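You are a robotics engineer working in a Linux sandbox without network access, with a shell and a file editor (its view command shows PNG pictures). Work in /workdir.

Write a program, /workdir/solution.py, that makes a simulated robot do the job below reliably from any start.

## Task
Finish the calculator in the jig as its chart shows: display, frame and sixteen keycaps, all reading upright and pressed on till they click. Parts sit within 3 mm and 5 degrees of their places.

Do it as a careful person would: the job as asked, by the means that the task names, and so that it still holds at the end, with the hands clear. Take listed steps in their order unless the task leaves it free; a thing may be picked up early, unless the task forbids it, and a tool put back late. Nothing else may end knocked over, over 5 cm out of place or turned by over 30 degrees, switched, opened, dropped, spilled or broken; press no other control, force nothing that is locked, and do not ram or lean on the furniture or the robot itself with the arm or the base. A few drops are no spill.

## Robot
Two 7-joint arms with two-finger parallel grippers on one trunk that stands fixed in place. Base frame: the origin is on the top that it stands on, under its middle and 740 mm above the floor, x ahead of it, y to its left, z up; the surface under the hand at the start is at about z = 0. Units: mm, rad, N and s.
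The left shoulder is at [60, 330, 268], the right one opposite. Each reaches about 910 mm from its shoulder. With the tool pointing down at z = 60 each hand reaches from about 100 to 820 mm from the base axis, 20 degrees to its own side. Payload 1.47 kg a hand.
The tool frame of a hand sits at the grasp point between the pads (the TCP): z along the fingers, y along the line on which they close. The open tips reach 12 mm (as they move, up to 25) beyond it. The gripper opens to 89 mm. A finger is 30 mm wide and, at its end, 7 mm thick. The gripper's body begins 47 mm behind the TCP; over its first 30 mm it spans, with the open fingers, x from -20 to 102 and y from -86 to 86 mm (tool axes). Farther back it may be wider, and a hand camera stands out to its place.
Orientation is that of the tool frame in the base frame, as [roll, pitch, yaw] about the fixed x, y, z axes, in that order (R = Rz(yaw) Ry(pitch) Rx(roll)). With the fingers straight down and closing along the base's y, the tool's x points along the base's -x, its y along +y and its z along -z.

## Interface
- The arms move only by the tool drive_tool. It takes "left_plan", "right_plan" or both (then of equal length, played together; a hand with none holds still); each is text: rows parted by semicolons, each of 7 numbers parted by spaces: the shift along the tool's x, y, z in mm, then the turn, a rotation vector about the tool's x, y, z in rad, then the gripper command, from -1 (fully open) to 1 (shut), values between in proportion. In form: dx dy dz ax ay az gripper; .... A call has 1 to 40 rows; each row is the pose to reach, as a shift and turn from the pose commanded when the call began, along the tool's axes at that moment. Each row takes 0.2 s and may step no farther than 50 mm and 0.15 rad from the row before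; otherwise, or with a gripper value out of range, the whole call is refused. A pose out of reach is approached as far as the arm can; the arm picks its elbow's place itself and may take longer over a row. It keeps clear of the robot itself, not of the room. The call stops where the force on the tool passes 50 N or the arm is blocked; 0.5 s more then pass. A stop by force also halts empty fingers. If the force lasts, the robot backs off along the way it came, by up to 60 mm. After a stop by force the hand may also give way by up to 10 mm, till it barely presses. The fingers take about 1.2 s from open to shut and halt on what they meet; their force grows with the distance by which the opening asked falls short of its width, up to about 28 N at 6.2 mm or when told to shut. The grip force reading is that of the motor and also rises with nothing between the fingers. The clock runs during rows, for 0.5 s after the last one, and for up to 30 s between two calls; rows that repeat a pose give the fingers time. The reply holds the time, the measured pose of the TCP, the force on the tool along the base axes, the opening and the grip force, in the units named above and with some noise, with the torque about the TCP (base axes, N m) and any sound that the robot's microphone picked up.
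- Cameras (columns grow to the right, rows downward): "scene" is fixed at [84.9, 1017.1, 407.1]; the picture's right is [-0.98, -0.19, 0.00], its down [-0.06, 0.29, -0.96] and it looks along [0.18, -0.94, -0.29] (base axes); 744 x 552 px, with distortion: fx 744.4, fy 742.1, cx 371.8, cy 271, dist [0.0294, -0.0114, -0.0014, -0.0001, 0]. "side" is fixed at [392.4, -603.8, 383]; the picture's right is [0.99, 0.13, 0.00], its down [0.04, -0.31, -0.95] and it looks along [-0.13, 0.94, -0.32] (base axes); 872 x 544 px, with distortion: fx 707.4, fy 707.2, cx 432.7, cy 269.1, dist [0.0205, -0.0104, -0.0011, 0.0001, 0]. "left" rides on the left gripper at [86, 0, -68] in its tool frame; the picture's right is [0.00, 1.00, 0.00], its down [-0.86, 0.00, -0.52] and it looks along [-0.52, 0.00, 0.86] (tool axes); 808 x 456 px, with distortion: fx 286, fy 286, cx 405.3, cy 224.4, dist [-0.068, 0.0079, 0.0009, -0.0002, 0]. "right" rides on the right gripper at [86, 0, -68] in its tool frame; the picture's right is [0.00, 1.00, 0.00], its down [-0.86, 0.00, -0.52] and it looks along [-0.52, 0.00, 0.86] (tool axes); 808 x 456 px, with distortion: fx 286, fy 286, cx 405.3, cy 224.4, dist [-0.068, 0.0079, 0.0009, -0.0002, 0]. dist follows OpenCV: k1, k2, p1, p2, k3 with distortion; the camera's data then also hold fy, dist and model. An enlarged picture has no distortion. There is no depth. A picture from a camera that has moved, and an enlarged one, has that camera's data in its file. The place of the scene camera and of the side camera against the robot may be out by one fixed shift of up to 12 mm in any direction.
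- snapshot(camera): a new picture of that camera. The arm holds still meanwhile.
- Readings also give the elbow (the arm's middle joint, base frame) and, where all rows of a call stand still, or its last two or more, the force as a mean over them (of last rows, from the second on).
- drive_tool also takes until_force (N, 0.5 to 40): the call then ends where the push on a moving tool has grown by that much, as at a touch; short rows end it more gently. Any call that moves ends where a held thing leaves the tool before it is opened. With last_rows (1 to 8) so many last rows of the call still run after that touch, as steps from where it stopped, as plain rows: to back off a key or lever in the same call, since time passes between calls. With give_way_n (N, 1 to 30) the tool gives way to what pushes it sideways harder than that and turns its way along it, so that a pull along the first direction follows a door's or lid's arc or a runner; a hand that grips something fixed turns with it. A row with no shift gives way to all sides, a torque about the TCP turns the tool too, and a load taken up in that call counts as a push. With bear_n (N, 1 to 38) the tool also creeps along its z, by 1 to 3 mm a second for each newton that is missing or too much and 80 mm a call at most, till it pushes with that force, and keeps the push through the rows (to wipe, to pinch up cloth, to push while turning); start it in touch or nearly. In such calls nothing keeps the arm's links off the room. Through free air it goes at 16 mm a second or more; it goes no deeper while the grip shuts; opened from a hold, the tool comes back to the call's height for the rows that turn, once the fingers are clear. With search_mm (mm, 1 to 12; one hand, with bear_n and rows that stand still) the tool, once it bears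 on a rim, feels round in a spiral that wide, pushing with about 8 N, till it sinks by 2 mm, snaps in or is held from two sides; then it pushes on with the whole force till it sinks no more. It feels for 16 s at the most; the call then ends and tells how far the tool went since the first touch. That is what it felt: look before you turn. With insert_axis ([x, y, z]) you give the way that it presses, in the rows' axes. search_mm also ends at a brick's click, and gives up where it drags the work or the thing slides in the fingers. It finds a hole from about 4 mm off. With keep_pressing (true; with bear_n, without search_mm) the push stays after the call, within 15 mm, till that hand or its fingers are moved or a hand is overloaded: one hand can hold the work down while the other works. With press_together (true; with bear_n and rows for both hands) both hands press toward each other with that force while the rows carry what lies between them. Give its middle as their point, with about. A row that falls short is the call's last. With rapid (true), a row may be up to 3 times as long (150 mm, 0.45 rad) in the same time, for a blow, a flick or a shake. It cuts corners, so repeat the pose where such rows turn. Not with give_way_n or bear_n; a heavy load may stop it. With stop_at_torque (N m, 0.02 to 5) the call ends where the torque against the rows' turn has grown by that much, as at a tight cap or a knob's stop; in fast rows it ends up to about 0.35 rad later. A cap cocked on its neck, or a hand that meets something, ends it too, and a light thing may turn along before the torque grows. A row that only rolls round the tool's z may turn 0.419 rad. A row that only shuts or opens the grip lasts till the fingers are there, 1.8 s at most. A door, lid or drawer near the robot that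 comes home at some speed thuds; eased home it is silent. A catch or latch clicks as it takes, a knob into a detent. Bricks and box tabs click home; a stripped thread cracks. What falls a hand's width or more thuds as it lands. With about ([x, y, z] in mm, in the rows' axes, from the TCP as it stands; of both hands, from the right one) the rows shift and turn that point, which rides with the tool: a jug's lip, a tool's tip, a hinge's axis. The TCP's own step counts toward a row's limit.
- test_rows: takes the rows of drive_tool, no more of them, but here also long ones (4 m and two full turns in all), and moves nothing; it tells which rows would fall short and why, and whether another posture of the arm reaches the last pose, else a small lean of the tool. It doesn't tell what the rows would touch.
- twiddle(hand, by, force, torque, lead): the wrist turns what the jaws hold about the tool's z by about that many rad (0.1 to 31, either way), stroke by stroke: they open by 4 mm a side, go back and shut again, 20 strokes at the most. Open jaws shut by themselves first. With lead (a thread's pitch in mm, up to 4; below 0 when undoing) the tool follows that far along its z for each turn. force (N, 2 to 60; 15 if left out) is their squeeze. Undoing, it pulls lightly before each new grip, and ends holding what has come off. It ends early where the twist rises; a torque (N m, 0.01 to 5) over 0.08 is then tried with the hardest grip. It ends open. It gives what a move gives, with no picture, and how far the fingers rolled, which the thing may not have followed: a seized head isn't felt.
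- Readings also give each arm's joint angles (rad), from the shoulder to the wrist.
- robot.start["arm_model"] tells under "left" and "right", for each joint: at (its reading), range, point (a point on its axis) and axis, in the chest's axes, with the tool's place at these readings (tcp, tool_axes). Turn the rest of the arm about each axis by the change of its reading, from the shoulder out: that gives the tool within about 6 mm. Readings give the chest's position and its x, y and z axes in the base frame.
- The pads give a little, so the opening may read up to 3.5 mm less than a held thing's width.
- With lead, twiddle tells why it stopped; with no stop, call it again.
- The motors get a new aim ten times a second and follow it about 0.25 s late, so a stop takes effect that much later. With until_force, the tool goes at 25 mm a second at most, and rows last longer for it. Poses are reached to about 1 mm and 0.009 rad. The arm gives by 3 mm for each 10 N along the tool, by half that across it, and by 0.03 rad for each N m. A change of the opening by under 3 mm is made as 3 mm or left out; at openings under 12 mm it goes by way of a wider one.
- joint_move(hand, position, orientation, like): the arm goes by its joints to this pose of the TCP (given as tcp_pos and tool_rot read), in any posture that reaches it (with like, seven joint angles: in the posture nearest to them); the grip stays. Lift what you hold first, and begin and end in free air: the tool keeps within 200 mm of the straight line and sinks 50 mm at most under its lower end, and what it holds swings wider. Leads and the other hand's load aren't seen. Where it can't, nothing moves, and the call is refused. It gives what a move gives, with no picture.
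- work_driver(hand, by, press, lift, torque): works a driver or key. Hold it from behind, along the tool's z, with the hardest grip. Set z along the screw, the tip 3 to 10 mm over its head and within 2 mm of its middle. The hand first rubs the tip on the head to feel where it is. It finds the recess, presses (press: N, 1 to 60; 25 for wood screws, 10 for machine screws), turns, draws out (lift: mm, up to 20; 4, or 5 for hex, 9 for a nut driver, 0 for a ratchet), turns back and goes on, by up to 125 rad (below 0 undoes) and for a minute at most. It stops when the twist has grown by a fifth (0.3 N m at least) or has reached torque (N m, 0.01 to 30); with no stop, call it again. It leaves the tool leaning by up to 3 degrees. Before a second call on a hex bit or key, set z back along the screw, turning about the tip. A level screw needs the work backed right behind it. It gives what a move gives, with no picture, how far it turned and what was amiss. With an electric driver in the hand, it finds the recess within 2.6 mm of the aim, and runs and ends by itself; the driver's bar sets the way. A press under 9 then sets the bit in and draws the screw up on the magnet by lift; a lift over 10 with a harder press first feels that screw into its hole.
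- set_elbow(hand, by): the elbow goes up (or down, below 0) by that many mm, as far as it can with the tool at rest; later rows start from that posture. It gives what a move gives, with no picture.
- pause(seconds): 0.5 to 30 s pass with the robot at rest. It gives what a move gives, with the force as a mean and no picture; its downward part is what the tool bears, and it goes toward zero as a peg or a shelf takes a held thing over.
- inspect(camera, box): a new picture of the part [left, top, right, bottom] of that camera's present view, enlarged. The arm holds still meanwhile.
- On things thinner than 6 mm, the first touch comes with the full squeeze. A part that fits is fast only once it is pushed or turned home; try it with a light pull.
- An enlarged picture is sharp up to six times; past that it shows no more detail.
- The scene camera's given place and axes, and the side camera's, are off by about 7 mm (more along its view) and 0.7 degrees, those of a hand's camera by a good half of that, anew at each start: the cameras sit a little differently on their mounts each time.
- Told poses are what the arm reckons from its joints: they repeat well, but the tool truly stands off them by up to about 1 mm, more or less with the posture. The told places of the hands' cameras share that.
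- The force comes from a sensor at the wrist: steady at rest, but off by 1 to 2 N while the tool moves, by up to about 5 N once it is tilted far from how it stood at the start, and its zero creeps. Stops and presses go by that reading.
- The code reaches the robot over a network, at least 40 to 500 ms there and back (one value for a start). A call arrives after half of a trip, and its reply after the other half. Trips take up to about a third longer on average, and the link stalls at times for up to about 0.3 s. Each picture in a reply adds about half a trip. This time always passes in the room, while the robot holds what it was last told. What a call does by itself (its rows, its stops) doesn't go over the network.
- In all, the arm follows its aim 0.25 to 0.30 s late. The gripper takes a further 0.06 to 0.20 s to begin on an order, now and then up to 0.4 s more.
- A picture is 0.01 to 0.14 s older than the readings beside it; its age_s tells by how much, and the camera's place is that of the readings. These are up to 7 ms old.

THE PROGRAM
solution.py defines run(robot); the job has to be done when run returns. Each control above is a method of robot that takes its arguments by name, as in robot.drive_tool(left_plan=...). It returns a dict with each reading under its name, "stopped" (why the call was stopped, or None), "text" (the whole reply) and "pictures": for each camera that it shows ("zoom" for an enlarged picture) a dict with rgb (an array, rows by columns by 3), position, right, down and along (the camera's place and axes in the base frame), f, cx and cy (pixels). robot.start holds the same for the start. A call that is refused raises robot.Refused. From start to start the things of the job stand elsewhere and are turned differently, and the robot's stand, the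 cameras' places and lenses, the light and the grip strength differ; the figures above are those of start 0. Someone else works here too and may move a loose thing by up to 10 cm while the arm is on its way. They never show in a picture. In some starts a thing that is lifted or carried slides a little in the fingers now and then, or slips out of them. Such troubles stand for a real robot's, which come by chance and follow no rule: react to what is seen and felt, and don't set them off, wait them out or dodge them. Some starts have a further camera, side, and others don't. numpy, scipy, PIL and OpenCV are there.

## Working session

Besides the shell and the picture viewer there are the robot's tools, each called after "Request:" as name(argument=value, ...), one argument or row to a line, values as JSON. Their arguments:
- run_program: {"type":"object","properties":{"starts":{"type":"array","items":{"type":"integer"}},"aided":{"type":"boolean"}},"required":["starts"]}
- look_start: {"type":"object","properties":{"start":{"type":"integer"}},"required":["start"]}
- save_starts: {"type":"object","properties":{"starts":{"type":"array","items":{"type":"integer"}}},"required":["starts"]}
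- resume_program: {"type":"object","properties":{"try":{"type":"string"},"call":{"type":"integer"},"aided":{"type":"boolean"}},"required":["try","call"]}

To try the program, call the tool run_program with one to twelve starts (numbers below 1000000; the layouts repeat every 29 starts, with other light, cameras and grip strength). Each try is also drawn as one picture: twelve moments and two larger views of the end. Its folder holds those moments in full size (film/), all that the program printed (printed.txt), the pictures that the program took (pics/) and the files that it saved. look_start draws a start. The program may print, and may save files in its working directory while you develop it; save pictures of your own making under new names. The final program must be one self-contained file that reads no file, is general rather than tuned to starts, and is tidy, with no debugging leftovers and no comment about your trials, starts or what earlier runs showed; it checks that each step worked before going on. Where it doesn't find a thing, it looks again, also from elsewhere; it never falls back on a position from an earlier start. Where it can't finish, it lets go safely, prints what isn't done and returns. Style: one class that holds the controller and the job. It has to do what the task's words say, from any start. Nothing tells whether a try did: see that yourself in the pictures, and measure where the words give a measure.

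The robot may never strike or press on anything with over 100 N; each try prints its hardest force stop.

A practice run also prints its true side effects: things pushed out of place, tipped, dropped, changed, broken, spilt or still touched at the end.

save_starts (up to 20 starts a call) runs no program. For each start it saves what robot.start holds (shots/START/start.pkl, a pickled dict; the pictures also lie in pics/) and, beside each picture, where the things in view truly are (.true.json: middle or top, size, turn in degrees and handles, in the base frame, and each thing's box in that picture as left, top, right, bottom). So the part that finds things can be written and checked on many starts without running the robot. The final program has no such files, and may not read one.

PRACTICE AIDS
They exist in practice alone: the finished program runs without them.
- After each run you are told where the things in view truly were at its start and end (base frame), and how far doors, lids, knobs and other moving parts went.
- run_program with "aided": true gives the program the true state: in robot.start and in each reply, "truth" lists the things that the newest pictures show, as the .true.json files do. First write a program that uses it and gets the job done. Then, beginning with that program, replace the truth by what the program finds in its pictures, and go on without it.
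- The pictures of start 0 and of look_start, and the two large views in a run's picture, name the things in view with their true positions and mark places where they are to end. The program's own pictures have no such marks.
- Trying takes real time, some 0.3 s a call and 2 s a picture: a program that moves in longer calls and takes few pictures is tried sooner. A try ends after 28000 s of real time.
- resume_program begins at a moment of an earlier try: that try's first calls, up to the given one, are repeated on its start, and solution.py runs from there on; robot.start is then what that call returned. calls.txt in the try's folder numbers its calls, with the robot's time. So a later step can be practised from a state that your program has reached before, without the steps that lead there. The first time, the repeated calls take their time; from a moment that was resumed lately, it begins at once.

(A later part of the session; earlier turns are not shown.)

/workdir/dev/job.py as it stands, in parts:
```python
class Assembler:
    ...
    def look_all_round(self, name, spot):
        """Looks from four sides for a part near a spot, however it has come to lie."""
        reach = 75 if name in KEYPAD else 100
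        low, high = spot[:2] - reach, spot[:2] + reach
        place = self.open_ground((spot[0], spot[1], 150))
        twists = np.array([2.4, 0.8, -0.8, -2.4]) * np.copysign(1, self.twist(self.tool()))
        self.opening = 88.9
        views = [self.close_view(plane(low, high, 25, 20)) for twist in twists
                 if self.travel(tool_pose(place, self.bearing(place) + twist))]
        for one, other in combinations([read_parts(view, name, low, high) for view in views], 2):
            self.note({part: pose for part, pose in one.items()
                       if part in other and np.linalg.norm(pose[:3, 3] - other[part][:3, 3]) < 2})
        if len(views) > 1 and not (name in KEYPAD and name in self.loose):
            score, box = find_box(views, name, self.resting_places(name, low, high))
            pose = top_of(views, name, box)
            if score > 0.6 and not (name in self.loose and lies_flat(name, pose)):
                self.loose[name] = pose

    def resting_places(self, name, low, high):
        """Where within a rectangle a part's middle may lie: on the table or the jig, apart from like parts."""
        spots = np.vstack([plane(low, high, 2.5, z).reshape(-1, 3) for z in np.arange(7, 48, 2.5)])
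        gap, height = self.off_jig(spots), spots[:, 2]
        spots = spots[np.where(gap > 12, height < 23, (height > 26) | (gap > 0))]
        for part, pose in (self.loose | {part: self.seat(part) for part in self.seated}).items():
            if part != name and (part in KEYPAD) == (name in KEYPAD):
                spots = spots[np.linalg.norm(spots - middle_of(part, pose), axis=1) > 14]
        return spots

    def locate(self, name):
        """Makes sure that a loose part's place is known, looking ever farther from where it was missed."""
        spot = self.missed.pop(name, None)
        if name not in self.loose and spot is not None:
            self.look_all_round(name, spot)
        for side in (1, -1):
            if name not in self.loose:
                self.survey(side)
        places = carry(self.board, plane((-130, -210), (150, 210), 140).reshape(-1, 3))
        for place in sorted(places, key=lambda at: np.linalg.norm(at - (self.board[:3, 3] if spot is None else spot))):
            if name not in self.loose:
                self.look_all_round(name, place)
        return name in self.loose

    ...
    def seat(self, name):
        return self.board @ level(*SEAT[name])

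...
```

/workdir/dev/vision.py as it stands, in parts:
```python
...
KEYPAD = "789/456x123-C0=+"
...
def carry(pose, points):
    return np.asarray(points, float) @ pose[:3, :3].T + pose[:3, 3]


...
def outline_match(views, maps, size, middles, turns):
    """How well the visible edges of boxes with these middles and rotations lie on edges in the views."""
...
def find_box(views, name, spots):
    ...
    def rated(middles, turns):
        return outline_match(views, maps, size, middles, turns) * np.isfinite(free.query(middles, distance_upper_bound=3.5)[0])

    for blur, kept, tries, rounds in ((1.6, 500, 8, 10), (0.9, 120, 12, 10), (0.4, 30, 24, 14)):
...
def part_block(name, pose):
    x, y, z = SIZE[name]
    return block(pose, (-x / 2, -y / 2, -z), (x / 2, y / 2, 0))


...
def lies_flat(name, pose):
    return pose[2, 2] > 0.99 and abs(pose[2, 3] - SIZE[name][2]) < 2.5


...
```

```bash
cd /workdir; sed -n 420,700p dev/job.py
```

```text
    def by_cost(self, options, pose):
        """The grasps of (cost, grasp) options, the cheapest first; each failure at a like place adds to the cost."""
        def total(option):
            tool = pose @ np.linalg.inv(option[1].pose)
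            changes = [change_of(np.linalg.inv(tool) @ failed) for failed in self.failed]
            return option[0] + sum(6 for c in changes if np.linalg.norm(c[:3]) < 15 and np.linalg.norm(c[3:]) < 0.12)

        return [grasp for _, grasp in sorted(options, key=total)]

    def plan_direct(self, name):
        """A grasp that suits both where the part lies on the table and its seat, or None."""
        pose, seat, blocks = self.loose[name], self.seat(name), self.obstacles(name)
        options = []
        for quarter, pitch, slide in product(range(4) if name in KEYPAD else (1, 3), (0, -0.2, 0.2), (0, -5, 5)):
            grasp = make_grasp(name, np.eye(4), quarter * PI / 2, pitch, slide, 7.5 - 12 * abs(pitch), 11)
            room = self.room_for(grasp, pose, blocks)
            if room > 1.5 and self.suits_seat(grasp, 1.5):
                twist = abs(self.twist(pose @ np.linalg.inv(grasp.pose)))
                cost = 40 * abs(pitch) + abs(slide) + 2 * (1 - quarter % 2) + 0.3 * twist
                options.append((cost + 1.5 * max(0, 8 - room), grasp))
        for grasp in self.by_cost(options, pose):
            back = np.linalg.inv(grasp.pose)
            if self.reaches(pose @ back, 8) and self.reaches(seat @ back):
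                return grasp
        return None

    def plan_rescue(self, name):
        """A grasp that gets a part out of a tight place, or a fallen one back toward upright; or None."""
        pose, blocks = self.loose[name], self.obstacles(name)
        flat, key = lies_flat(name, pose), name in KEYPAD
        faces = [upper_face(name, pose, eased) for eased in ((0,) if flat else (0, 0.5))]
        slides, gaps = ((0, -6, 6, -10, 10), (7,)) if key else ((0, -15, 15, -30, 30), (11, 6))
        bites = (7.5, 4.5, 2) if key else (7.5, 4.5, 2, 0.5)
        options = []
        for face, turn, pitch in product(faces, np.arange(0, 2 * PI, PI / 12 if key and flat else PI / 2),
                                         (0, -0.2, 0.2, -0.35, 0.35, -0.5, 0.5, -0.65, 0.65)):
            rated = []
            for slide, bite, gap in product(slides, bites, gaps):
                grasp = make_grasp(name, face, turn, pitch, slide, bite, gap)
                lean = np.arccos(np.clip(-pose[2, :3] @ grasp.pose[2, :3], -1, 1))
                skew, area = np.arccos(min(abs(grasp.pose[1, :3]).max(), 1)), pad_area(grasp)
                if grasp.opening < 70 and lean < 0.8 and area > 30:
                    room = self.room_for(grasp, pose, blocks)
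                    cost = (10 * lean + 0.4 * abs(slide) + 14 * skew - 0.4 * gap + max(0, 100 - area) / 8
                            + 16 * max(0, release_lean(grasp)[1] - 0.3) + max(0, 4 - room) + 8 * max(0, 1.5 - room))
                    if room > (1 if flat else -2.5):
                        rated.append((cost, grasp))
            options += sorted(rated, key=lambda option: option[0])[:1]
        grasps = self.by_cost(options, pose)
        for margin, count in ((8, 40), (0, 200)):
            for grasp in grasps[:count]:
                if self.reaches(pose @ np.linalg.inv(grasp.pose), margin):
                    return grasp
        return None

    def plan_shove(self, name):
        """A pose with the shut fingertips on a part beside the jig, and a shift toward open table; or None."""
        pose, blocks = self.loose[name], self.obstacles(name)
        if self.off_jig(pose[:3, 3]) == 0:
            return None
        points, face = carry(pose, part_points(name)), upper_face(name, pose, 0)
        shift = max((spin(z=yaw) @ (30, 0, 0) for yaw in np.arange(0, 2 * PI, PI / 8)), key=lambda tried: (
            min(25, clearance(points + tried, blocks[:5])) + 0.3 * clearance(points + tried, blocks)))
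        for pitch, quarter in product((0, -0.35, 0.35, -0.65, 0.65), (1, 3, 0, 2)):
            tips = make_grasp(name, face, quarter * PI / 2, pitch, -15 * np.sign(pitch), -15 * abs(np.sin(pitch)), 0)
            tips.width = tips.opening = 0
            tool = pose @ np.linalg.inv(tips.pose)
            if self.room_for(tips, pose, blocks) > 0 and self.reaches(tool):
                return tool, shift
        return None

    def plan_release(self):
        """A pose for the held part on open table, as nearly upright as the hand can lean; else where it came from."""
        grasp, here, blocks = self.held, self.tool(), self.obstacles(None)
        lean = release_lean(grasp)[0]
        load = np.vstack([hand_points(round(grasp.opening)), carry(grasp.pose, part_points(grasp.name))])
        lean = rigid((*-middle_of(grasp.name, lean @ grasp.pose)[:2], 2 - carry(lean, load)[:, 2].min())) @ lean
        spots = plane((200, self.board[1, 3] - 230), (self.chart[0, 3] - 100, self.board[1, 3] + 230), 15)
        spots = [spot for spot in spots.reshape(-1, 3) if np.linalg.norm(spot[:2] - ARM_AXIS[self.hand]) > 240]
        enough = SIZE[grasp.name][1] / 2 + 40
        spots.sort(key=lambda spot: np.linalg.norm(spot - here[:3, 3])
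                   + 30 * max(0, enough - clearance(spot[None] + 8 * UP, blocks)))
        twists = sorted((-2, -1.4, -0.7, 0, 0.7, 1.4, 2), key=lambda twist: abs(twist - self.twist(here)))
        for spot, twist in product(spots[:40], twists):
            tool = level(*spot, self.bearing(spot) + twist) @ lean
            if self.room_for(grasp, tool @ grasp.pose, blocks) > 3 and self.reaches(tool):
                return tool @ grasp.pose
        return grasp.origin

    # Handling

    def pick(self, grasp, measured):
        """Takes a loose part up with the grasp; tells whether it is in the fingers."""
        name, back = grasp.name, np.linalg.inv(grasp.pose)
        self.missed[name] = self.loose[name][:3, 3]
        self.failed.append(self.loose[name] @ back)
        self.opening = grasp.opening
        if not self.travel(backed_off(self.loose[name] @ back)):
            return False
        if lies_flat(name, self.loose[name]) and not self.look_closely(grasp):
            return False
        pose = grasp.origin = self.loose.pop(name)
        tool = pose @ back
        self.glide(backed_off(tool, 14))
        idle = self.push()
        if self.glide(tool, 5, until_force=6) or not measured and self.short_of(tool) < 8:
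            self.set_opening(0)
            if self.state[self.hand + "_width"] > 9 and (not measured or self.look_at_grip(grasp, pose)):
                self.held = grasp
                if self.comes_free(idle) and self.glide(backed_off(self.tool(), 18), 8):
                    self.failed.pop()
                    return True
        self.let_go(grasp.opening)
        return False

    def comes_free(self, idle):
        """Lifts the held part a little; if the calculator's weight comes along, sets it back down."""
        start = self.tool()
        self.drive(self.changes_to([backed_off(start, 5)] * 4))
        if idle - self.push() < 1.4:
            return True
        self.glide(start, 2)
        return False

    def let_go(self, opening):
        self.held = None
        self.set_opening(opening)
        self.glide(backed_off(self.tool(), 30), 12)

    def set_aside(self):
        """Puts the held part down on the table."""
        grasp, pose = self.held, self.plan_release()
        tool = pose @ np.linalg.inv(grasp.pose)
        if self.travel(backed_off(tool, 24)) and self.glide(rigid(6 * UP) @ tool):
            self.glide(rigid(-4 * UP) @ tool, 2, until_force=3)
        if self.held:
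            self.missed[grasp.name] = self.tool()[:3, 3]
            if grasp.name in KEYPAD and (grasp.looks or release_lean(grasp)[1] < 0.1):
                self.loose[grasp.name] = level(*pose[:2, 3], SIZE[grasp.name][2], yaw_of(pose))
        self.let_go(grasp.opening)

    def shove(self, name):
        """Slides a part that no grasp suits toward open table; tells whether there was a way to try it."""
        plan = self.plan_shove(name)
        self.missed[name] = self.loose.pop(name)[:3, 3]
        if plan:
            tool, shift = plan
            self.opening = 0
            if self.travel(backed_off(tool)) and self.glide(backed_off(tool, 5), 10):
                self.bear_down(6, self.push(), np.linspace(0 * shift, shift, 9)[1:])
            self.glide(backed_off(self.tool(), 30), 12)
        return bool(plan)

    def bear_down(self, force, idle, shifts=(), **options):
        """Presses straight down, keeps the push through any shifts sideways, then takes it off again."""
        down = self.tool()[:3, :3].T @ -UP
        rows = [np.zeros(6)] * 3 + self.changes_to([rigid(shift) @ self.tool() for shift in shifts])
        self.drive(rows, bear_n=force, insert_axis=[float(v) for v in down], **options)
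        if self.push() - idle > 2:
            self.drive(self.changes_to([rigid(0.3 * (self.push() - idle) * UP) @ self.tool()]))

    def press_on_top(self, name, tool):
        """Presses a part that sits on its seat with the fingertips; tells whether it clicked or lies at its level."""
        clicks, opening = self.clicks, SIZE[name][0] - 14
        tips = carry(tool, finger_points(opening))
        touch = rigid(self.seat(name)[:3, 3] - tips[tips[:, 2] < tips[:, 2].min() + 0.5].mean(0)) @ tool
        self.set_opening(opening)
        if not self.glide(rigid(8 * UP) @ touch, 10):
            return False
        self.bear_down(32, self.push())
        home = self.clicks > clicks or abs(self.tool()[2, 3] - touch[2, 3]) < 1.5
        self.glide(backed_off(self.tool(), 24), 12)
        return home

    def press_home(self):
        """Carries the held part to its seat, presses it on and lets go; tells whether it is home."""
        grasp, clicks = self.held, self.clicks
        rim = 11 if grasp.name == "frame" else 6
        for attempt, search in enumerate((0, 0, 0, 3, 4)):
            hover = rigid(28 * UP) @ self.seat(grasp.name) @ np.linalg.inv(grasp.pose)
            if not (self.held and (self.glide(hover, 8) if attempt else self.travel(hover))):
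                return False
            tool = self.take_aim()
            if tool is None:
                continue
            idle = self.push()
            if not (self.suits_seat(grasp, 0.5) and self.glide(rigid((rim + 3) * UP) @ tool, 10)):
                self.glide(hover, 8)
                return False
            self.bear_down(12, idle)
            if search and self.clicks <= clicks and self.tool()[2, 3] - tool[2, 3] > 3.3:
                self.bear_down(12, idle, search_mm=search)
            sunk = self.held and np.linalg.norm(self.tool()[:3, 3] - tool[:3, 3]) < 3.3
            if sunk and self.clicks <= clicks:
                self.bear_down(28, idle)
            if sunk or self.clicks > clicks or not self.comes_free(idle):
                self.missed[grasp.name] = tool[:3, 3]
                self.let_go(grasp.width + (3 if grasp.name in KEYPAD else 8))
                if self.clicks > clicks or self.press_on_top(grasp.name, tool):
                    self.seated[grasp.name] = tool
                return grasp.name in self.seated
            self.glide(rigid(8 * UP) @ self.tool(), 5)
        return False

    def press_slack_parts(self):
        """While fewer catches were heard to hold than parts were fitted, presses those parts again, the last first."""
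        for name, tool in reversed(self.seated.items()):
            if self.clicks < len(self.seated) and self.travel(backed_off(tool, 28)):
                self.press_on_top(name, tool)

    def install(self, name):
        """Gets one part onto its seat; tells whether it is home."""
        for _ in range(10):
            self.tries += 1
            if self.tries > MOST_TRIES:
                raise RuntimeError("too many tries have failed")
            if not self.locate(name):
                return False
            if self.state[self.hand + "_elbow"][2] < 480:
                self.move_elbow(300)
            direct = lies_flat(name, self.loose[name]) and self.plan_direct(name)
            grasp = direct or self.plan_rescue(name)
            if grasp is None:
                if not self.shove(name):
                    return False
            elif self.pick(grasp, bool(direct)) and direct and self.press_home():
                return True
            if self.held:
                self.set_aside()
        return False

    def build(self):
        self.find_board()
        self.calibrate()
        self.find_chart()
        self.survey(-1)
        for name in ("display", "frame"):
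            if not (self.install(name) or self.install(name)):
                raise RuntimeError(f"the {name} could not be fitted")
            self.press_slack_parts()
        for key in KEYPAD * 2:
            if key not in self.seated:
                self.install(key)
        self.press_slack_parts()

    def run(self):
        try:
            self.build()
        except (RuntimeError, self.robot.Refused) as error:
            print("Stopped:", error)
        if self.held:
            self.set_aside()
        seen = self.seen_in_place()
        self.glide(rigid(max(0, 220 - self.tool()[2, 3]) * UP) @ self.tool())
        undone = [name for name in SIZE if name not in seen]
        if undone:
            print("Not fitted:", " ".join(undone))
        if self.clicks < len(self.seated):
            print("Parts not heard to click:", len(self.seated) - self.clicks)
        elif not undone:
            print("The calculator is finished.")


def run(robot):
    Assembler(robot).run()
```

```bash
cd /workdir; cat dev/trace.py; cat mk.sh sm.sh ev.sh lg.sh; cat dev/x_long.py dev/x_drop.py; cat dev/t_false2.py; cat dev/t_long.py; ls dev; ls
```

```text
import time as _t, functools as _f, traceback as _tb
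np.set_printoptions(suppress=True, linewidth=200)
def _fmt(v):
    if isinstance(v,np.ndarray) and v.shape==(4,4): return '<%s h%.2f p%.2f>'%(v[:3,3].round(1),yaw_of(v),np.arcsin(v[2,0]))
    if isinstance(v,SimpleNamespace) and hasattr(v,'opening'): return 'G(%s w%.1f %s r%s)'%(v.name,v.width,v.pose[:3,3].round(2),'%.2f/%.1f'%(v.pose[0,2],np.degrees(wrap(4*yaw_of(v.pose))/4)))
    if isinstance(v,np.ndarray): return str(v.round(1))
    if isinstance(v,dict): return str({k:round(float(x[0]),2) for k,x in v.items()})
    if isinstance(v,float): return '%.1f'%v
    return str(v)[:80]
_T0=_t.time(); _N=[0]; _SC=[0]; _SH=[]
_fit=fit
def fit(*a,**k):
    r=_fit(*a,**k); _SC.append(r[0]); return r
_ss=stem_spot
def stem_spot(view,point):
    r=_ss(view,point); _SH.append(None if r is None else (r-point)[:2].round(1).tolist()); return r
_sip=Assembler.seen_in_place
def _sipp(s):
    n=len(_SC); r=_sip(s); print('   check 0 all',round(min(_SC[n:]+[1]),2),len(_SC)-n); return r
Assembler.seen_in_place=_sipp
def _hook(name,after=None):
    f=getattr(Assembler,name,None)
    if f is None: return
    @_f.wraps(f)
    def g(self,*a,**k):
        r=f(self,*a,**k)
        print('%5.0f %4.0f'%(self.state['time_s'],_t.time()-_T0),name,*[_fmt(x) for x in a if not (isinstance(x,SimpleNamespace) and hasattr(x,'rgb'))],'->',_fmt(r),after(self) if after else '')
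        return r
    setattr(Assembler,name,g)
for _n in 'shove plan_shove comes_free install plan_direct plan_rescue plan_release pick set_aside survey press_home press_on_top'.split(): _hook(_n)
_NAMES=dict(zip(KEYPAD,'seven eight nine divide four five six times one two three minus clear zero equals plus'.split()),display='display module',frame='display frame')
_TR=[None]
_cp=Assembler.close_view
def _cpp(self,*a,**k):
    rob=self.robot
    class P:
        def inspect(s,**k): o=rob.inspect(**k); _TR[0]=o.get('truth'); return o
    self.robot=P()
    try: return _cp(self,*a,**k)
    finally: self.robot=rob
Assembler.close_view=_cpp
def _true(s,held=None):
    held=held or s.held
    if not _TR[0] or not held: return ''
    for t in _TR[0]:
        if t['name'].startswith(_NAMES[held.name]):
            c=carry(np.linalg.inv(s.tool()),t['centre']); e=carry(held.pose,(0,0,-SIZE[held.name][2]/2))
            return 'true %s err %s %s'%(c.round(1),(e-c).round(1),'tilt %s'%t.get('tilt'))
    return ''
_hook('look_at_held',lambda s:'%s %.3f %s'%(_fmt(s.held),_SC[-1],_true(s)))
_lg=Assembler.look_at_grip
def _lgg(self,g,p):
    r=_lg(self,g,p); print('%5.0f      grip'%self.state['time_s'],r,_fmt(g),'%.3f'%_SC[-1],_true(self,g)); return r
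Assembler.look_at_grip=_lgg
_hook('take_aim',lambda s:_SH[-1] or 'NO STEM')
_hook('move_elbow',lambda s:np.round(s.state['left_joint angles'],2)[2])
def _tt(name):
    for t in _TR[0] or []:
        if t['name'].startswith(_NAMES[name]): return 'true %s tilt %s'%(t['centre'],t.get('tilt'))
    return ''
_la=Assembler.look_all_round
def _laa(s,name,spot):
    _la(s,name,spot); p=s.loose.get(name)
    print('%5.0f %4.0f all_round'%(s.state['time_s'],_t.time()-_T0),name,spot.round(),'->',None if p is None else (middle_of(name,p).round(1),'tilt %.0f'%np.degrees(np.arccos(min(1,p[2,2])))),_tt(name))
Assembler.look_all_round=_laa
_fb=find_box
def find_box(views,name,spots):
    r=_fb(views,name,spots); print('           box',name,round(r[0],2),r[1][:3,3].round(1)); return r
_hook('calibrate',lambda s:(s.board[:2,3].round(2),round(yaw_of(s.board),4),s.mount.round(3)))
_hook('find_chart',lambda s:((np.linalg.inv(s.board)@s.chart)[:2,3].round(1),round(yaw_of(s.chart),3)))
_hook('bear_down',lambda s:(s.tool()[:3,3].round(1),s.clicks))
_drive=Assembler.drive
def _d(self,ch,**o):
    if _t.time()-_T0>1500: raise SystemError('dev time limit')
    r=_drive(self,ch,**o); h=self.hand
    ex=[l for l in self.state['text'].split('\n') if not l.startswith(('left','right','chest','time_s'))]
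    if self.state['stopped']: print('%5.0f      STOPPED'%self.state['time_s'],_fmt(self.tool()),self.state['stopped'][:110])
    print('%5.0f      ..drive'%self.state['time_s'],len(ch),o or '',_fmt(self.tool()),'F',self.state[h+'_ft_force'],'w',self.state[h+'_width'],'q',np.round(self.state[h+'_joint angles'],1),'elb',self.state[h+'_elbow'][2],ex or '')
    return r
Assembler.drive=_d
_cf=Assembler.can_follow
def _c(self,poses):
    rob=self.robot; out=[]
    class P:
        def test_rows(s,**k): o=rob.test_rows(**k); out.append(o['text']); return o
    self.robot=P()
    try: r=_cf(self,poses)
    finally: self.robot=rob
    if not r: print('           ..test',_fmt(poses[-1]),out[0].replace('\n',' ')[:260])
    return r
Assembler.can_follow=_c
_run=run
def run(robot):
    import sys,builtins
    log=open('log.txt','w'); pr=builtins.print
    def p2(*a,**k): pr(*a,file=log,flush=True)
    builtins.print=p2
    try: _run(robot)
    except Exception: print(_tb.format_exc()); raise
#!/bin/bash
cd /workdir; cat dev/vision.py dev/job.py dev/trace.py "$@" > solution.py; python3 -c "import solution"
#!/bin/bash
# sm.sh run : one line per start
for d in /workdir/runs/$1_start*; do l=$d/log.txt; echo "${d##*_} | $(tail -1 $l) | picks failed $(grep -c ' pick .*-> False' $l) drops $(grep -c 'STOPPED.*left the tool' $l) press failed $(grep -c 'press_home -> False' $l) on_top $(grep -c press_on_top $l) box $(grep -c ' box ' $l) surveys $(grep -c ' survey ' $l) elbow $(grep -c 'move_elbow 200' $l) | $(grep check $l | awk '{print $4,$5}')"; done
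#!/bin/bash
# ev.sh start... : only the unusual events
for s in "$@"; do d=$(ls -d /workdir/runs/*_start$s | tail -1); echo "== $d"
python3 - $d/log.txt <<'P'
import sys,re
L=[l.rstrip() for l in open(sys.argv[1]) if '..drive' not in l and '..test' not in l]
blk=[];n=0
def show(x): print(re.sub(r'array|np.float64|stopped in |\(left hand\)|-> None(?= \()|G(?=\()| true \[[^\]]*\] err','',re.sub(r'\s+',' ',x))[:150])
chk={}
for l in L:
    if 'check' in l:
        w=l.split(); chk[w[2]]=(float(w[3]),l); continue
    blk.append(l)
    if ' survey -1' in l and n==0:
        n=1; [show(x) for x in blk[2:-1]]; blk=[]
    elif ' install ' in l:
        t='\n'.join(blk); odd=re.search('False|STOPPED|rescue|None$|move_elbow -|NO STEM|round|survey|set_aside|search|on_top',t,re.M) and not ('frame' in l and t.count('False')==1 and len(blk)<12 and 'STOPPED' not in t)
        if odd: [show(x) for x in blk if not re.search(r'plan_direct.*G\(.*r-?0.00|pick.*-> True|press_home -> True|grip True|look_at_held -> True|plan_release -> <|take_aim -> <.*p-?0.0|set_aside|move_elbow 300|comes_free.*True',x)]
        blk=[]
if chk: print('worst check',min(chk.values())[1])
for x in blk: show(x)
P
done
#!/bin/bash
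# lg.sh run [all]
d=$(ls -d /workdir/runs/*_start$1 | tail -1); echo $d
if [ -n "$2" ]; then cut -c1-${3:-260} $d/log.txt; else grep -v -E '\.\.(drive|test)' $d/log.txt | cut -c1-330; fi
_DROPS=lambda n:2
_WANT=lambda n:n not in KEYPAD

_dropped={}
_d0=Assembler.drive
def _dd(s,ch,**o):
    g=s.held
    if g and len(ch)>4 and not o and _dropped.get(g.name,0)<_DROPS(g.name):
        rng=np.random.default_rng(int(abs(s.tool()[0,3])*100))
        way=carry(s.tool(),np.array(ch)[:,:3]); gap=s.off_jig(way)
        ks=[k for k in range(1,len(ch)-2) if gap[k]<(45 if g.name not in KEYPAD else 20) and way[k,2]>70]
        if ks:
            k=rng.choice(ks); _dropped[g.name]=_dropped.get(g.name,0)+1
            rows=[' '.join('%.4f'%v for v in (*c,1.0 if i<k else 1-(g.width+5)/44.45)) for i,c in enumerate(ch[:k+2])]
            s.state.update(s.robot.drive_tool(left_plan='; '.join(rows)))
            print('%5.0f      STOPPED'%s.state['time_s'],'TEST DROP',g.name,way[k].round(),'left the tool')
            s.opening=g.width+5; s.missed[g.name]=way[k]; s.held=None
            return False
    return _d0(s,ch,**o)
Assembler.drive=_dd
_i0=Assembler.install
def _ii(s,name):
    return _i0(s,name) if _WANT(name) else False
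Assembler.install=_ii
from longcases import *
from multiprocessing import Pool
np.set_printoptions(suppress=True,precision=0)
C=long_cases()
def one(i):
    c=C[i]; name='frame' if c.name=='display' else 'display'; sp=spots_of(c)
    sp=sp[np.linalg.norm(sp-c.true['centre'],axis=1)>14]
    s,p=find_box(c.views,name,sp)
    return '%d %s %.2f %s|'%(i,name[0],s,carry(np.linalg.inv(c.board),p[:3,3]))
cv2.setNumThreads(0)
print(*Pool(2).map(one,range(8,27)))
import time
from longcases import *
from multiprocessing import Pool
np.set_printoptions(suppress=True,precision=1)
C=long_cases()
def one(i):
    c=C[i]; t=np.array(c.true['centre']); t0=time.time()
    s,p=find_box(c.views,c.name,spots_of(c)); top=top_of(c.views,c.name,p)
    up=max((p@level(0,0,SIZE[c.name][2]/2),p@rigid((0,0,0),spin(x=PI))@level(0,0,SIZE[c.name][2]/2)),key=lambda f:f[2,3])
    T=PATTERNS['frame face' if c.name=='frame' else c.name]; U=PATTERNS[c.name+' underside']
    a=max(face_match(c.views,T,up@level(0,0,0,y)) for y in (0,PI)); b=face_match(c.views,U,up)
    return '%d %s %.2f %s tilt %.0f/%d top %.2f under %.2f t%.0f'%(i,c.name[0],s,p[:3,3]-t,np.degrees(np.arccos(top[2,2])),c.true['tilt'],a,b,time.time()-t0)
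cv2.setNumThreads(0)
for r in Pool(2).map(one,[int(a) for a in sys.argv[1:]] or range(len(C))): print(r)
boxes.py
collect.py
data.py
fitglyph.py
job.py
job_v1.py
job_v2.py
job_v3.py
job_v4.py
longcases.py
means.npy
strays.py
t_box.py
t_box2.py
t_false.py
t_false2.py
t_glare.py
t_glare2.py
t_glare3.py
t_long.py
t_rescue.py
t_stem.py
t_survey.py
trace.py
vision.py
vision_v1.py
vision_v2.py
vision_v3.py
vision_v4.py
x_collect.py
x_drop.py
x_long.py
x_map.py
x_pop.py
x_reach.py
x_stray.py
ba1.npy
ba1.py
base.py
cal.py
dev
ev.sh
lg.sh
meas.py
mk.sh
mont.py
ov.py
ov2.py
pics
pl.sh
probe1.py
probe2.py
probe3.py
probe4.py
probe5.py
probe6.py
prof.py
runs
sheet.py
shots
sm.sh
solution.py
start0
vt.py
```

```bash
cd /workdir; python3 - <<'E'
import re
p='dev/job.py'; s=open(p).read()
s=s.replace("pitch, -15 * np.sign(pitch), -15","pitch, 15 * np.sign(pitch), -15")
old=s[s.index("        for part, pose in (self.loose | {part: self.seat(part)"):s.index("    def locate(")]
new='''        for part, pose in (self.loose | {part: self.seat(part) for part in self.seated}).items():
            if name not in (part, "frame") and (part in KEYPAD) == (name in KEYPAD):
                inverse, half = part_block(part, pose)
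                spots = spots[(abs(carry(inverse, spots)) - half).max(1) > 4]
        return spots

'''
s=s.replace(old,new)
s=s.replace("if score > 0.6 and not (name in self.loose and lies_flat(name, pose)):","if score > (0.6 if name in KEYPAD else 0.64) and not (name in self.loose and lies_flat(name, pose)):")
open(p,'w').write(s)
p='dev/vision.py'; s=open(p).read()
s=s.replace("""        return outline_match(views, maps, size, middles, turns) * np.isfinite(free.query(middles, distance_upper_bound=3.5)[0])
""","""        allowed = np.isfinite(free.query(middles, distance_upper_bound=3.5)[0])
        return allowed * outline_match(views, maps, size, middles, turns)
""")
open(p,'w').write(s)
E
awk 'length>120{print FILENAME": "FNR": "length}' dev/vision.py dev/job.py; ./mk.sh dev/x_long.py dev/x_drop.py; cat dev/longcases.py | head -50
```

```text
from strays import *
import re
from data import load
def long_cases():
    out=[c for c in cases() if c.name not in KEYPAD and c.true is not None and np.linalg.norm(np.array(c.true['centre'][:2])-c.spot[:2])<100]
    for s,ids,spot,name,c,tilt,by in ((120,('071','073','076','078'),(379,199),'display',(411,263,6),180,(258.5,120)),(123,('095','098','100','102'),(364,191),'display',(359,225,16),90,(258.5,120))):
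        d=f'/workdir/runs/028_start{s}'
        l=[x for x in open(d+'/log.txt') if 'calibrate' in x][0]
        mount=np.array(re.findall(r'array\(\[([^\]]*)\]',l)[-1].split(','),float)
        views=[camera_view(load(f'{d}/pics/{i}_zoom.png'),mount,np.ones(3)) for i in ids]
        bal=np.median(views[0].rgb,axis=(0,1)); 
        for v in views: v.rgb=(v.rgb*(bal.mean()/bal)).astype(np.float32)
        out.append(SimpleNamespace(file=f'028_start{s}',name=name,views=views,spot=np.r_[spot,0.],true=dict(centre=c,tilt=tilt),board=level(*by,0),loose={},seated=[]))
    return out
def spots_of(c,spot=None):
    spot=c.spot if spot is None else spot
    spots=np.vstack([plane(spot[:2]-100,spot[:2]+100,2.5,z).reshape(-1,3) for z in np.arange(7,48,2.5)])
    loc=carry(np.linalg.inv(c.board),spots); gap=np.linalg.norm((loc-np.clip(loc,*JIG))[:,:2],axis=1)
    return spots[np.where(gap>12,spots[:,2]<23,(spots[:,2]>26)|(gap>0))]
if __name__=='__main__':
    C=long_cases(); ims=[]
    for i,c in enumerate(C):
        print(i,c.file[:-4],c.name,c.true['centre'],c.true['tilt'],len(c.views))
        im=crop(c.views[1],np.array(c.true['centre'],float),68,160)[0].clip(0,255).astype(np.uint8).copy(); cv2.putText(im,'%d:%d'%(i,c.true['tilt']),(2,14),0,0.5,(255,255,0)); ims.append(im)
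    ims+=[np.zeros_like(ims[0])]*(-len(ims)%7); cv2.imwrite('/tmp/m.png',np.vstack([np.hstack(ims[i:i+7]) for i in range(0,len(ims),7)])[:,:,::-1])
```

Request:
run_program(
  starts=[116,119,120,123,117,118],
  aided=true,
)

```text
start 116: the program ran to its end; ended at 1089 s after 373 calls; force stops 0; side effects: none; picture: runs/030_start116/film.png
truly, at the start (base frame, mm): display module middle [477.0, 355.0, 6.0], turned 62.0 degrees; display frame middle [477.0, -14.0, 7.0], turned -87.0 degrees; seven keycap middle [138.0, 227.0, 7.0], turned 8.0 degrees; eight keycap middle [138.0, 79.0, 7.0], turned 131.0 degrees; nine keycap middle [205.0, 371.0, 7.0], turned -93.0 degrees; divide keycap middle [189.0, 203.0, 7.0], turned -43.0 degrees; four keycap middle [136.0, 267.0, 7.0], turned -174.0 degrees; five keycap middle [403.0, 302.0, 7.0], turned -178.0 degrees; six keycap middle [290.0, 355.0, 7.0], turned 154.0 degrees; times keycap middle [505.0, 181.0, 7.0], turned 163.0 degrees; one keycap middle [243.0, 16.0, 7.0], turned -77.0 degrees; two keycap middle [313.0, 285.0, 7.0], turned -30.0 degrees; three keycap middle [187.0, 287.0, 7.0], turned -32.0 degrees; minus keycap middle [337.0, 39.0, 7.0], turned 155.0 degrees; clear keycap middle [301.0, -43.0, 7.0], turned 42.0 degrees; zero keycap middle [334.0, 325.0, 7.0], turned -80.0 degrees
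truly, at the end (base frame, mm): display module middle [408.0, 170.0, 27.0], turned -90.0 degrees; display frame middle [408.0, 170.0, 28.0], turned 90.0 degrees; seven keycap middle [138.0, 227.0, 7.0], turned 8.0 degrees; eight keycap middle [138.0, 79.0, 7.0], turned 131.0 degrees; nine keycap middle [205.0, 371.0, 7.0], turned -93.0 degrees; divide keycap middle [189.0, 203.0, 7.0], turned -43.0 degrees; four keycap middle [136.0, 267.0, 7.0], turned -174.0 degrees; five keycap middle [403.0, 354.0, 7.0], turned 178.0 degrees; six keycap middle [290.0, 355.0, 7.0], turned 154.0 degrees; times keycap middle [505.0, 181.0, 7.0], turned 163.0 degrees; one keycap middle [243.0, 16.0, 7.0], turned -77.0 degrees; two keycap middle [313.0, 285.0, 7.0], turned -30.0 degrees; three keycap middle [187.0, 287.0, 7.0], turned -32.0 degrees; minus keycap middle [337.0, 39.0, 7.0], turned 155.0 degrees; clear keycap middle [301.0, -43.0, 7.0], turned 42.0 degrees; zero keycap middle [302.0, 317.0, 7.0], turned -86.0 degrees

start 119: the program ran to its end; ended at 610 s after 226 calls; force stops 0; side effects: none; picture: runs/030_start119/film.png
truly, at the start (base frame, mm): display module middle [446.0, 637.0, 6.0], turned -85.0 degrees; display frame middle [492.0, 363.0, 7.0], turned -95.0 degrees; seven keycap middle [318.0, 592.0, 7.0], turned -86.0 degrees; eight keycap middle [218.0, 579.0, 7.0], turned 121.0 degrees; nine keycap middle [246.0, 282.0, 7.0], turned 70.0 degrees; divide keycap middle [249.0, 623.0, 7.0], turned 71.0 degrees; four keycap middle [419.0, 322.0, 7.0], turned -168.0 degrees; five keycap middle [59.0, 504.0, 7.0], turned 123.0 degrees; six keycap middle [493.0, 509.0, 7.0], turned -121.0 degrees; times keycap middle [467.0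, 210.0, 7.0], turned -47.0 degrees; one keycap middle [291.0, 336.0, 7.0], turned -57.0 degrees; two keycap middle [301.0, 663.0, 7.0], turned 174.0 degrees; three keycap middle [36.0, 560.0, 7.0], turned 9.0 degrees; minus keycap middle [398.0, 656.0, 7.0], turned 20.0 degrees; clear keycap middle [137.0, 441.0, 7.0], turned 29.0 degrees; zero keycap middle [187.0, 390.0, 7.0], turned -30.0 degrees
truly, at the end (base frame, mm): display module middle [408.0, 470.0, 27.0], turned -90.0 degrees; display frame middle [408.0, 470.0, 28.0], turned -90.0 degrees; seven keycap middle [318.0, 592.0, 7.0], turned -86.0 degrees; eight keycap middle [218.0, 579.0, 7.0], turned 121.0 degrees; nine keycap middle [246.0, 282.0, 7.0], turned 70.0 degrees; divide keycap middle [249.0, 623.0, 7.0], turned 71.0 degrees; four keycap middle [426.0, 311.0, 7.0], turned -142.0 degrees; five keycap middle [59.0, 504.0, 7.0], turned 123.0 degrees; six keycap middle [493.0, 509.0, 7.0], turned -121.0 degrees; times keycap middle [467.0, 210.0, 7.0], turned -47.0 degrees; one keycap middle [291.0, 336.0, 7.0], turned -57.0 degrees; two keycap middle [301.0, 663.0, 7.0], turned 174.0 degrees; three keycap middle [36.0, 560.0, 7.0], turned 9.0 degrees; minus keycap middle [398.0, 656.0, 7.0], turned 20.0 degrees; clear keycap middle [137.0, 441.0, 7.0], turned 29.0 degrees; zero keycap middle [187.0, 390.0, 7.0], turned -30.0 degrees

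start 120: the program ran to its end; ended at 573 s after 227 calls; force stops 0; side effects: none; picture: runs/030_start120/film.png
truly, at the start (base frame, mm): display module middle [437.0, 221.0, 6.0], turned 97.0 degrees; display frame middle [395.0, -48.0, 7.0], turned -102.0 degrees; seven keycap middle [375.0, 315.0, 7.0], turned -32.0 degrees; eight keycap middle [217.0, -47.0, 7.0], turned -103.0 degrees; nine keycap middle [260.0, -110.0, 7.0], turned 117.0 degrees; divide keycap middle [438.0, 71.0, 7.0], turned 154.0 degrees; four keycap middle [87.0, 12.0, 7.0], turned -152.0 degrees; five keycap middle [306.0, 295.0, 7.0], turned -16.0 degrees; six keycap middle [245.0, 245.0, 7.0], turned -20.0 degrees; times keycap middle [138.0, -71.0, 7.0], turned -177.0 degrees; one keycap middle [239.0, 298.0, 7.0], turned -115.0 degrees; two keycap middle [209.0, 1.0, 7.0], turned -172.0 degrees; three keycap middle [85.0, 177.0, 7.0], turned 7.0 degrees; minus keycap middle [54.0, 136.0, 7.0], turned 94.0 degrees; clear keycap middle [150.0, 2.0, 7.0], turned 70.0 degrees; zero keycap middle [145.0, 191.0, 7.0], turned -165.0 degrees
truly, at the end (base frame, mm): display module middle [358.0, 120.0, 27.0], turned -90.0 degrees; display frame middle [358.0, 120.0, 28.0], turned -90.0 degrees; seven keycap middle [375.0, 315.0, 7.0], turned -32.0 degrees; eight keycap middle [217.0, -47.0, 7.0], turned -103.0 degrees; nine keycap middle [260.0, -110.0, 7.0], turned 117.0 degrees; divide keycap middle [438.0, 71.0, 7.0], turned 154.0 degrees; four keycap middle [87.0, 12.0, 7.0], turned -152.0 degrees; five keycap middle [306.0, 295.0, 7.0], turned -16.0 degrees; six keycap middle [245.0, 245.0, 7.0], turned -20.0 degrees; times keycap middle [138.0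, -71.0, 7.0], turned -177.0 degrees; one keycap middle [239.0, 298.0, 7.0], turned -115.0 degrees; two keycap middle [209.0, 1.0, 7.0], turned -172.0 degrees; three keycap middle [85.0, 177.0, 7.0], turned 7.0 degrees; minus keycap middle [54.0, 136.0, 7.0], turned 94.0 degrees; clear keycap middle [150.0, 2.0, 7.0], turned 70.0 degrees; zero keycap middle [145.0, 191.0, 7.0], turned -165.0 degrees

start 123: the program ran to its end; ended at 507 s after 199 calls; force stops 0; side effects: none; picture: runs/030_start123/film.png
truly, at the start (base frame, mm): display module middle [415.0, 295.0, 6.0], turned 94.0 degrees; display frame middle [413.0, -98.0, 7.0], turned -93.0 degrees; seven keycap middle [205.0, 277.0, 7.0], turned -112.0 degrees; eight keycap middle [291.0, -93.0, 7.0], turned -103.0 degrees; nine keycap middle [311.0, -39.0, 7.0], turned -176.0 degrees; divide keycap middle [184.0, -102.0, 7.0], turned 75.0 degrees; four keycap middle [291.0, 4.0, 7.0], turned 174.0 degrees; five keycap middle [326.0, 283.0, 7.0], turned -25.0 degrees; six keycap middle [213.0, -17.0, 7.0], turned 7.0 degrees; times keycap middle [249.0, -57.0, 7.0], turned -98.0 degrees; one keycap middle [153.0, -56.0, 7.0], turned -160.0 degrees; two keycap middle [251.0, 347.0, 7.0], turned 116.0 degrees; three keycap middle [77.0, 148.0, 7.0], turned -159.0 degrees; minus keycap middle [135.0, 376.0, 7.0], turned 166.0 degrees; clear keycap middle [107.0, 87.0, 7.0], turned 157.0 degrees; zero keycap middle [430.0, 64.0, 7.0], turned 9.0 degrees
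truly, at the end (base frame, mm): display module middle [358.0, 120.0, 27.0], turned -90.0 degrees; display frame middle [358.0, 120.0, 28.0], turned -90.0 degrees; seven keycap middle [205.0, 277.0, 7.0], turned -112.0 degrees; eight keycap middle [291.0, -93.0, 7.0], turned -103.0 degrees; nine keycap middle [311.0, -39.0, 7.0], turned -176.0 degrees; divide keycap middle [184.0, -102.0, 7.0], turned 75.0 degrees; four keycap middle [291.0, 4.0, 7.0], turned 174.0 degrees; five keycap middle [324.0, 287.0, 7.0], turned -18.0 degrees; six keycap middle [213.0, -17.0, 7.0], turned 7.0 degrees; times keycap middle [249.0, -57.0, 7.0], turned -98.0 degrees; one keycap middle [153.0, -56.0, 7.0], turned -160.0 degrees; two keycap middle [251.0, 347.0, 7.0], turned 116.0 degrees; three keycap middle [77.0, 148.0, 7.0], turned -159.0 degrees; minus keycap middle [135.0, 376.0, 7.0], turned 166.0 degrees; clear keycap middle [107.0, 87.0, 7.0], turned 157.0 degrees; zero keycap middle [430.0, 64.0, 7.0], turned 9.0 degrees

start 117: the program ran to its end; ended at 501 s after 203 calls; force stops 0; side effects: none; picture: runs/030_start117/film.png
truly, at the start (base frame, mm): display module middle [363.0, 606.0, 6.0], turned -99.0 degrees; display frame middle [347.0, 334.0, 7.0], turned 166.0 degrees; seven keycap middle [194.0, 579.0, 7.0], turned -4.0 degrees; eight keycap middle [285.0, 231.0, 7.0], turned -153.0 degrees; nine keycap middle [236.0, 285.0, 7.0], turned 95.0 degrees; divide keycap middle [446.0, 307.0, 7.0], turned 139.0 degrees; four keycap middle [203.0, 475.0, 7.0], turned -73.0 degrees; five keycap middle [287.0, 696.0, 7.0], turned -88.0 degrees; six keycap middle [205.0, 345.0, 7.0], turned -104.0 degrees; times keycap middle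 [400.0, 265.0, 7.0], turned -46.0 degrees; one keycap middle [185.0, 241.0, 7.0], turned -89.0 degrees; two keycap middle [482.0, 362.0, 7.0], turned 103.0 degrees; three keycap middle [89.0, 647.0, 7.0], turned -174.0 degrees; minus keycap middle [438.0, 352.0, 7.0], turned 121.0 degrees; clear keycap middle [308.0, 272.0, 7.0], turned -88.0 degrees; zero keycap middle [469.0, 577.0, 7.0], turned 81.0 degrees
truly, at the end (base frame, mm): display module middle [408.0, 470.0, 27.0], turned -90.0 degrees; display frame middle [408.0, 470.0, 28.0], turned 90.0 degrees; seven keycap middle [194.0, 579.0, 7.0], turned -4.0 degrees; eight keycap middle [285.0, 231.0, 7.0], turned -153.0 degrees; nine keycap middle [236.0, 285.0, 7.0], turned 95.0 degrees; divide keycap middle [446.0, 307.0, 7.0], turned 139.0 degrees; four keycap middle [203.0, 475.0, 7.0], turned -73.0 degrees; five keycap middle [287.0, 696.0, 7.0], turned -88.0 degrees; six keycap middle [205.0, 345.0, 7.0], turned -104.0 degrees; times keycap middle [400.0, 265.0, 7.0], turned -46.0 degrees; one keycap middle [185.0, 241.0, 7.0], turned -89.0 degrees; two keycap middle [482.0, 362.0, 7.0], turned 103.0 degrees; three keycap middle [89.0, 647.0, 7.0], turned -174.0 degrees; minus keycap middle [438.0, 352.0, 7.0], turned 121.0 degrees; clear keycap middle [308.0, 272.0, 7.0], turned -88.0 degrees; zero keycap middle [470.0, 574.0, 7.0], turned 81.0 degrees

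start 118: the program ran to its end; ended at 624 s after 241 calls; force stops 0; side effects: none; picture: runs/030_start118/film.png
truly, at the start (base frame, mm): display module middle [175.0, 731.0, 6.0], turned 160.0 degrees; display frame middle [445.0, 278.0, 7.0], turned -7.0 degrees; seven keycap middle [430.0, 599.0, 7.0], turned -86.0 degrees; eight keycap middle [293.0, 264.0, 7.0], turned 162.0 degrees; nine keycap middle [176.0, 269.0, 7.0], turned -7.0 degrees; divide keycap middle [486.0, 350.0, 7.0], turned -171.0 degrees; four keycap middle [341.0, 212.0, 7.0], turned 125.0 degrees; five keycap middle [364.0, 633.0, 7.0], turned -87.0 degrees; six keycap middle [302.0, 345.0, 7.0], turned 109.0 degrees; times keycap middle [318.0, 653.0, 7.0], turned 111.0 degrees; one keycap middle [112.0, 450.0, 7.0], turned -74.0 degrees; two keycap middle [441.0, 677.0, 7.0], turned 17.0 degrees; three keycap middle [250.0, 275.0, 7.0], turned 136.0 degrees; minus keycap middle [314.0, 606.0, 7.0], turned -166.0 degrees; clear keycap middle [357.0, 309.0, 7.0], turned 106.0 degrees; zero keycap middle [206.0, 639.0, 7.0], turned -57.0 degrees
truly, at the end (base frame, mm): display module middle [408.0, 470.0, 27.0], turned -90.0 degrees; display frame middle [408.0, 470.0, 28.0], turned 90.0 degrees; seven keycap middle [430.0, 599.0, 7.0], turned -86.0 degrees; eight keycap middle [293.0, 264.0, 7.0], turned 162.0 degrees; nine keycap middle [176.0, 269.0, 7.0], turned -7.0 degrees; divide keycap middle [489.0, 353.0, 7.0], turned -172.0 degrees; four keycap middle [341.0, 212.0, 7.0], turned 125.0 degrees; five keycap middle [364.0, 633.0, 7.0], turned -87.0 degrees; six keycap middle [302.0, 345.0, 7.0], turned 109.0 degrees; times keycap middle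 [318.0, 660.0, 7.0], turned 98.0 degrees; one keycap middle [112.0, 450.0, 7.0], turned -74.0 degrees; two keycap middle [441.0, 677.0, 7.0], turned 17.0 degrees; three keycap middle [250.0, 275.0, 7.0], turned 136.0 degrees; minus keycap middle [311.0, 640.0, 7.0], turned -171.0 degrees; clear keycap middle [357.0, 309.0, 7.0], turned 106.0 degrees; zero keycap middle [206.0, 639.0, 7.0], turned -57.0 degrees
```

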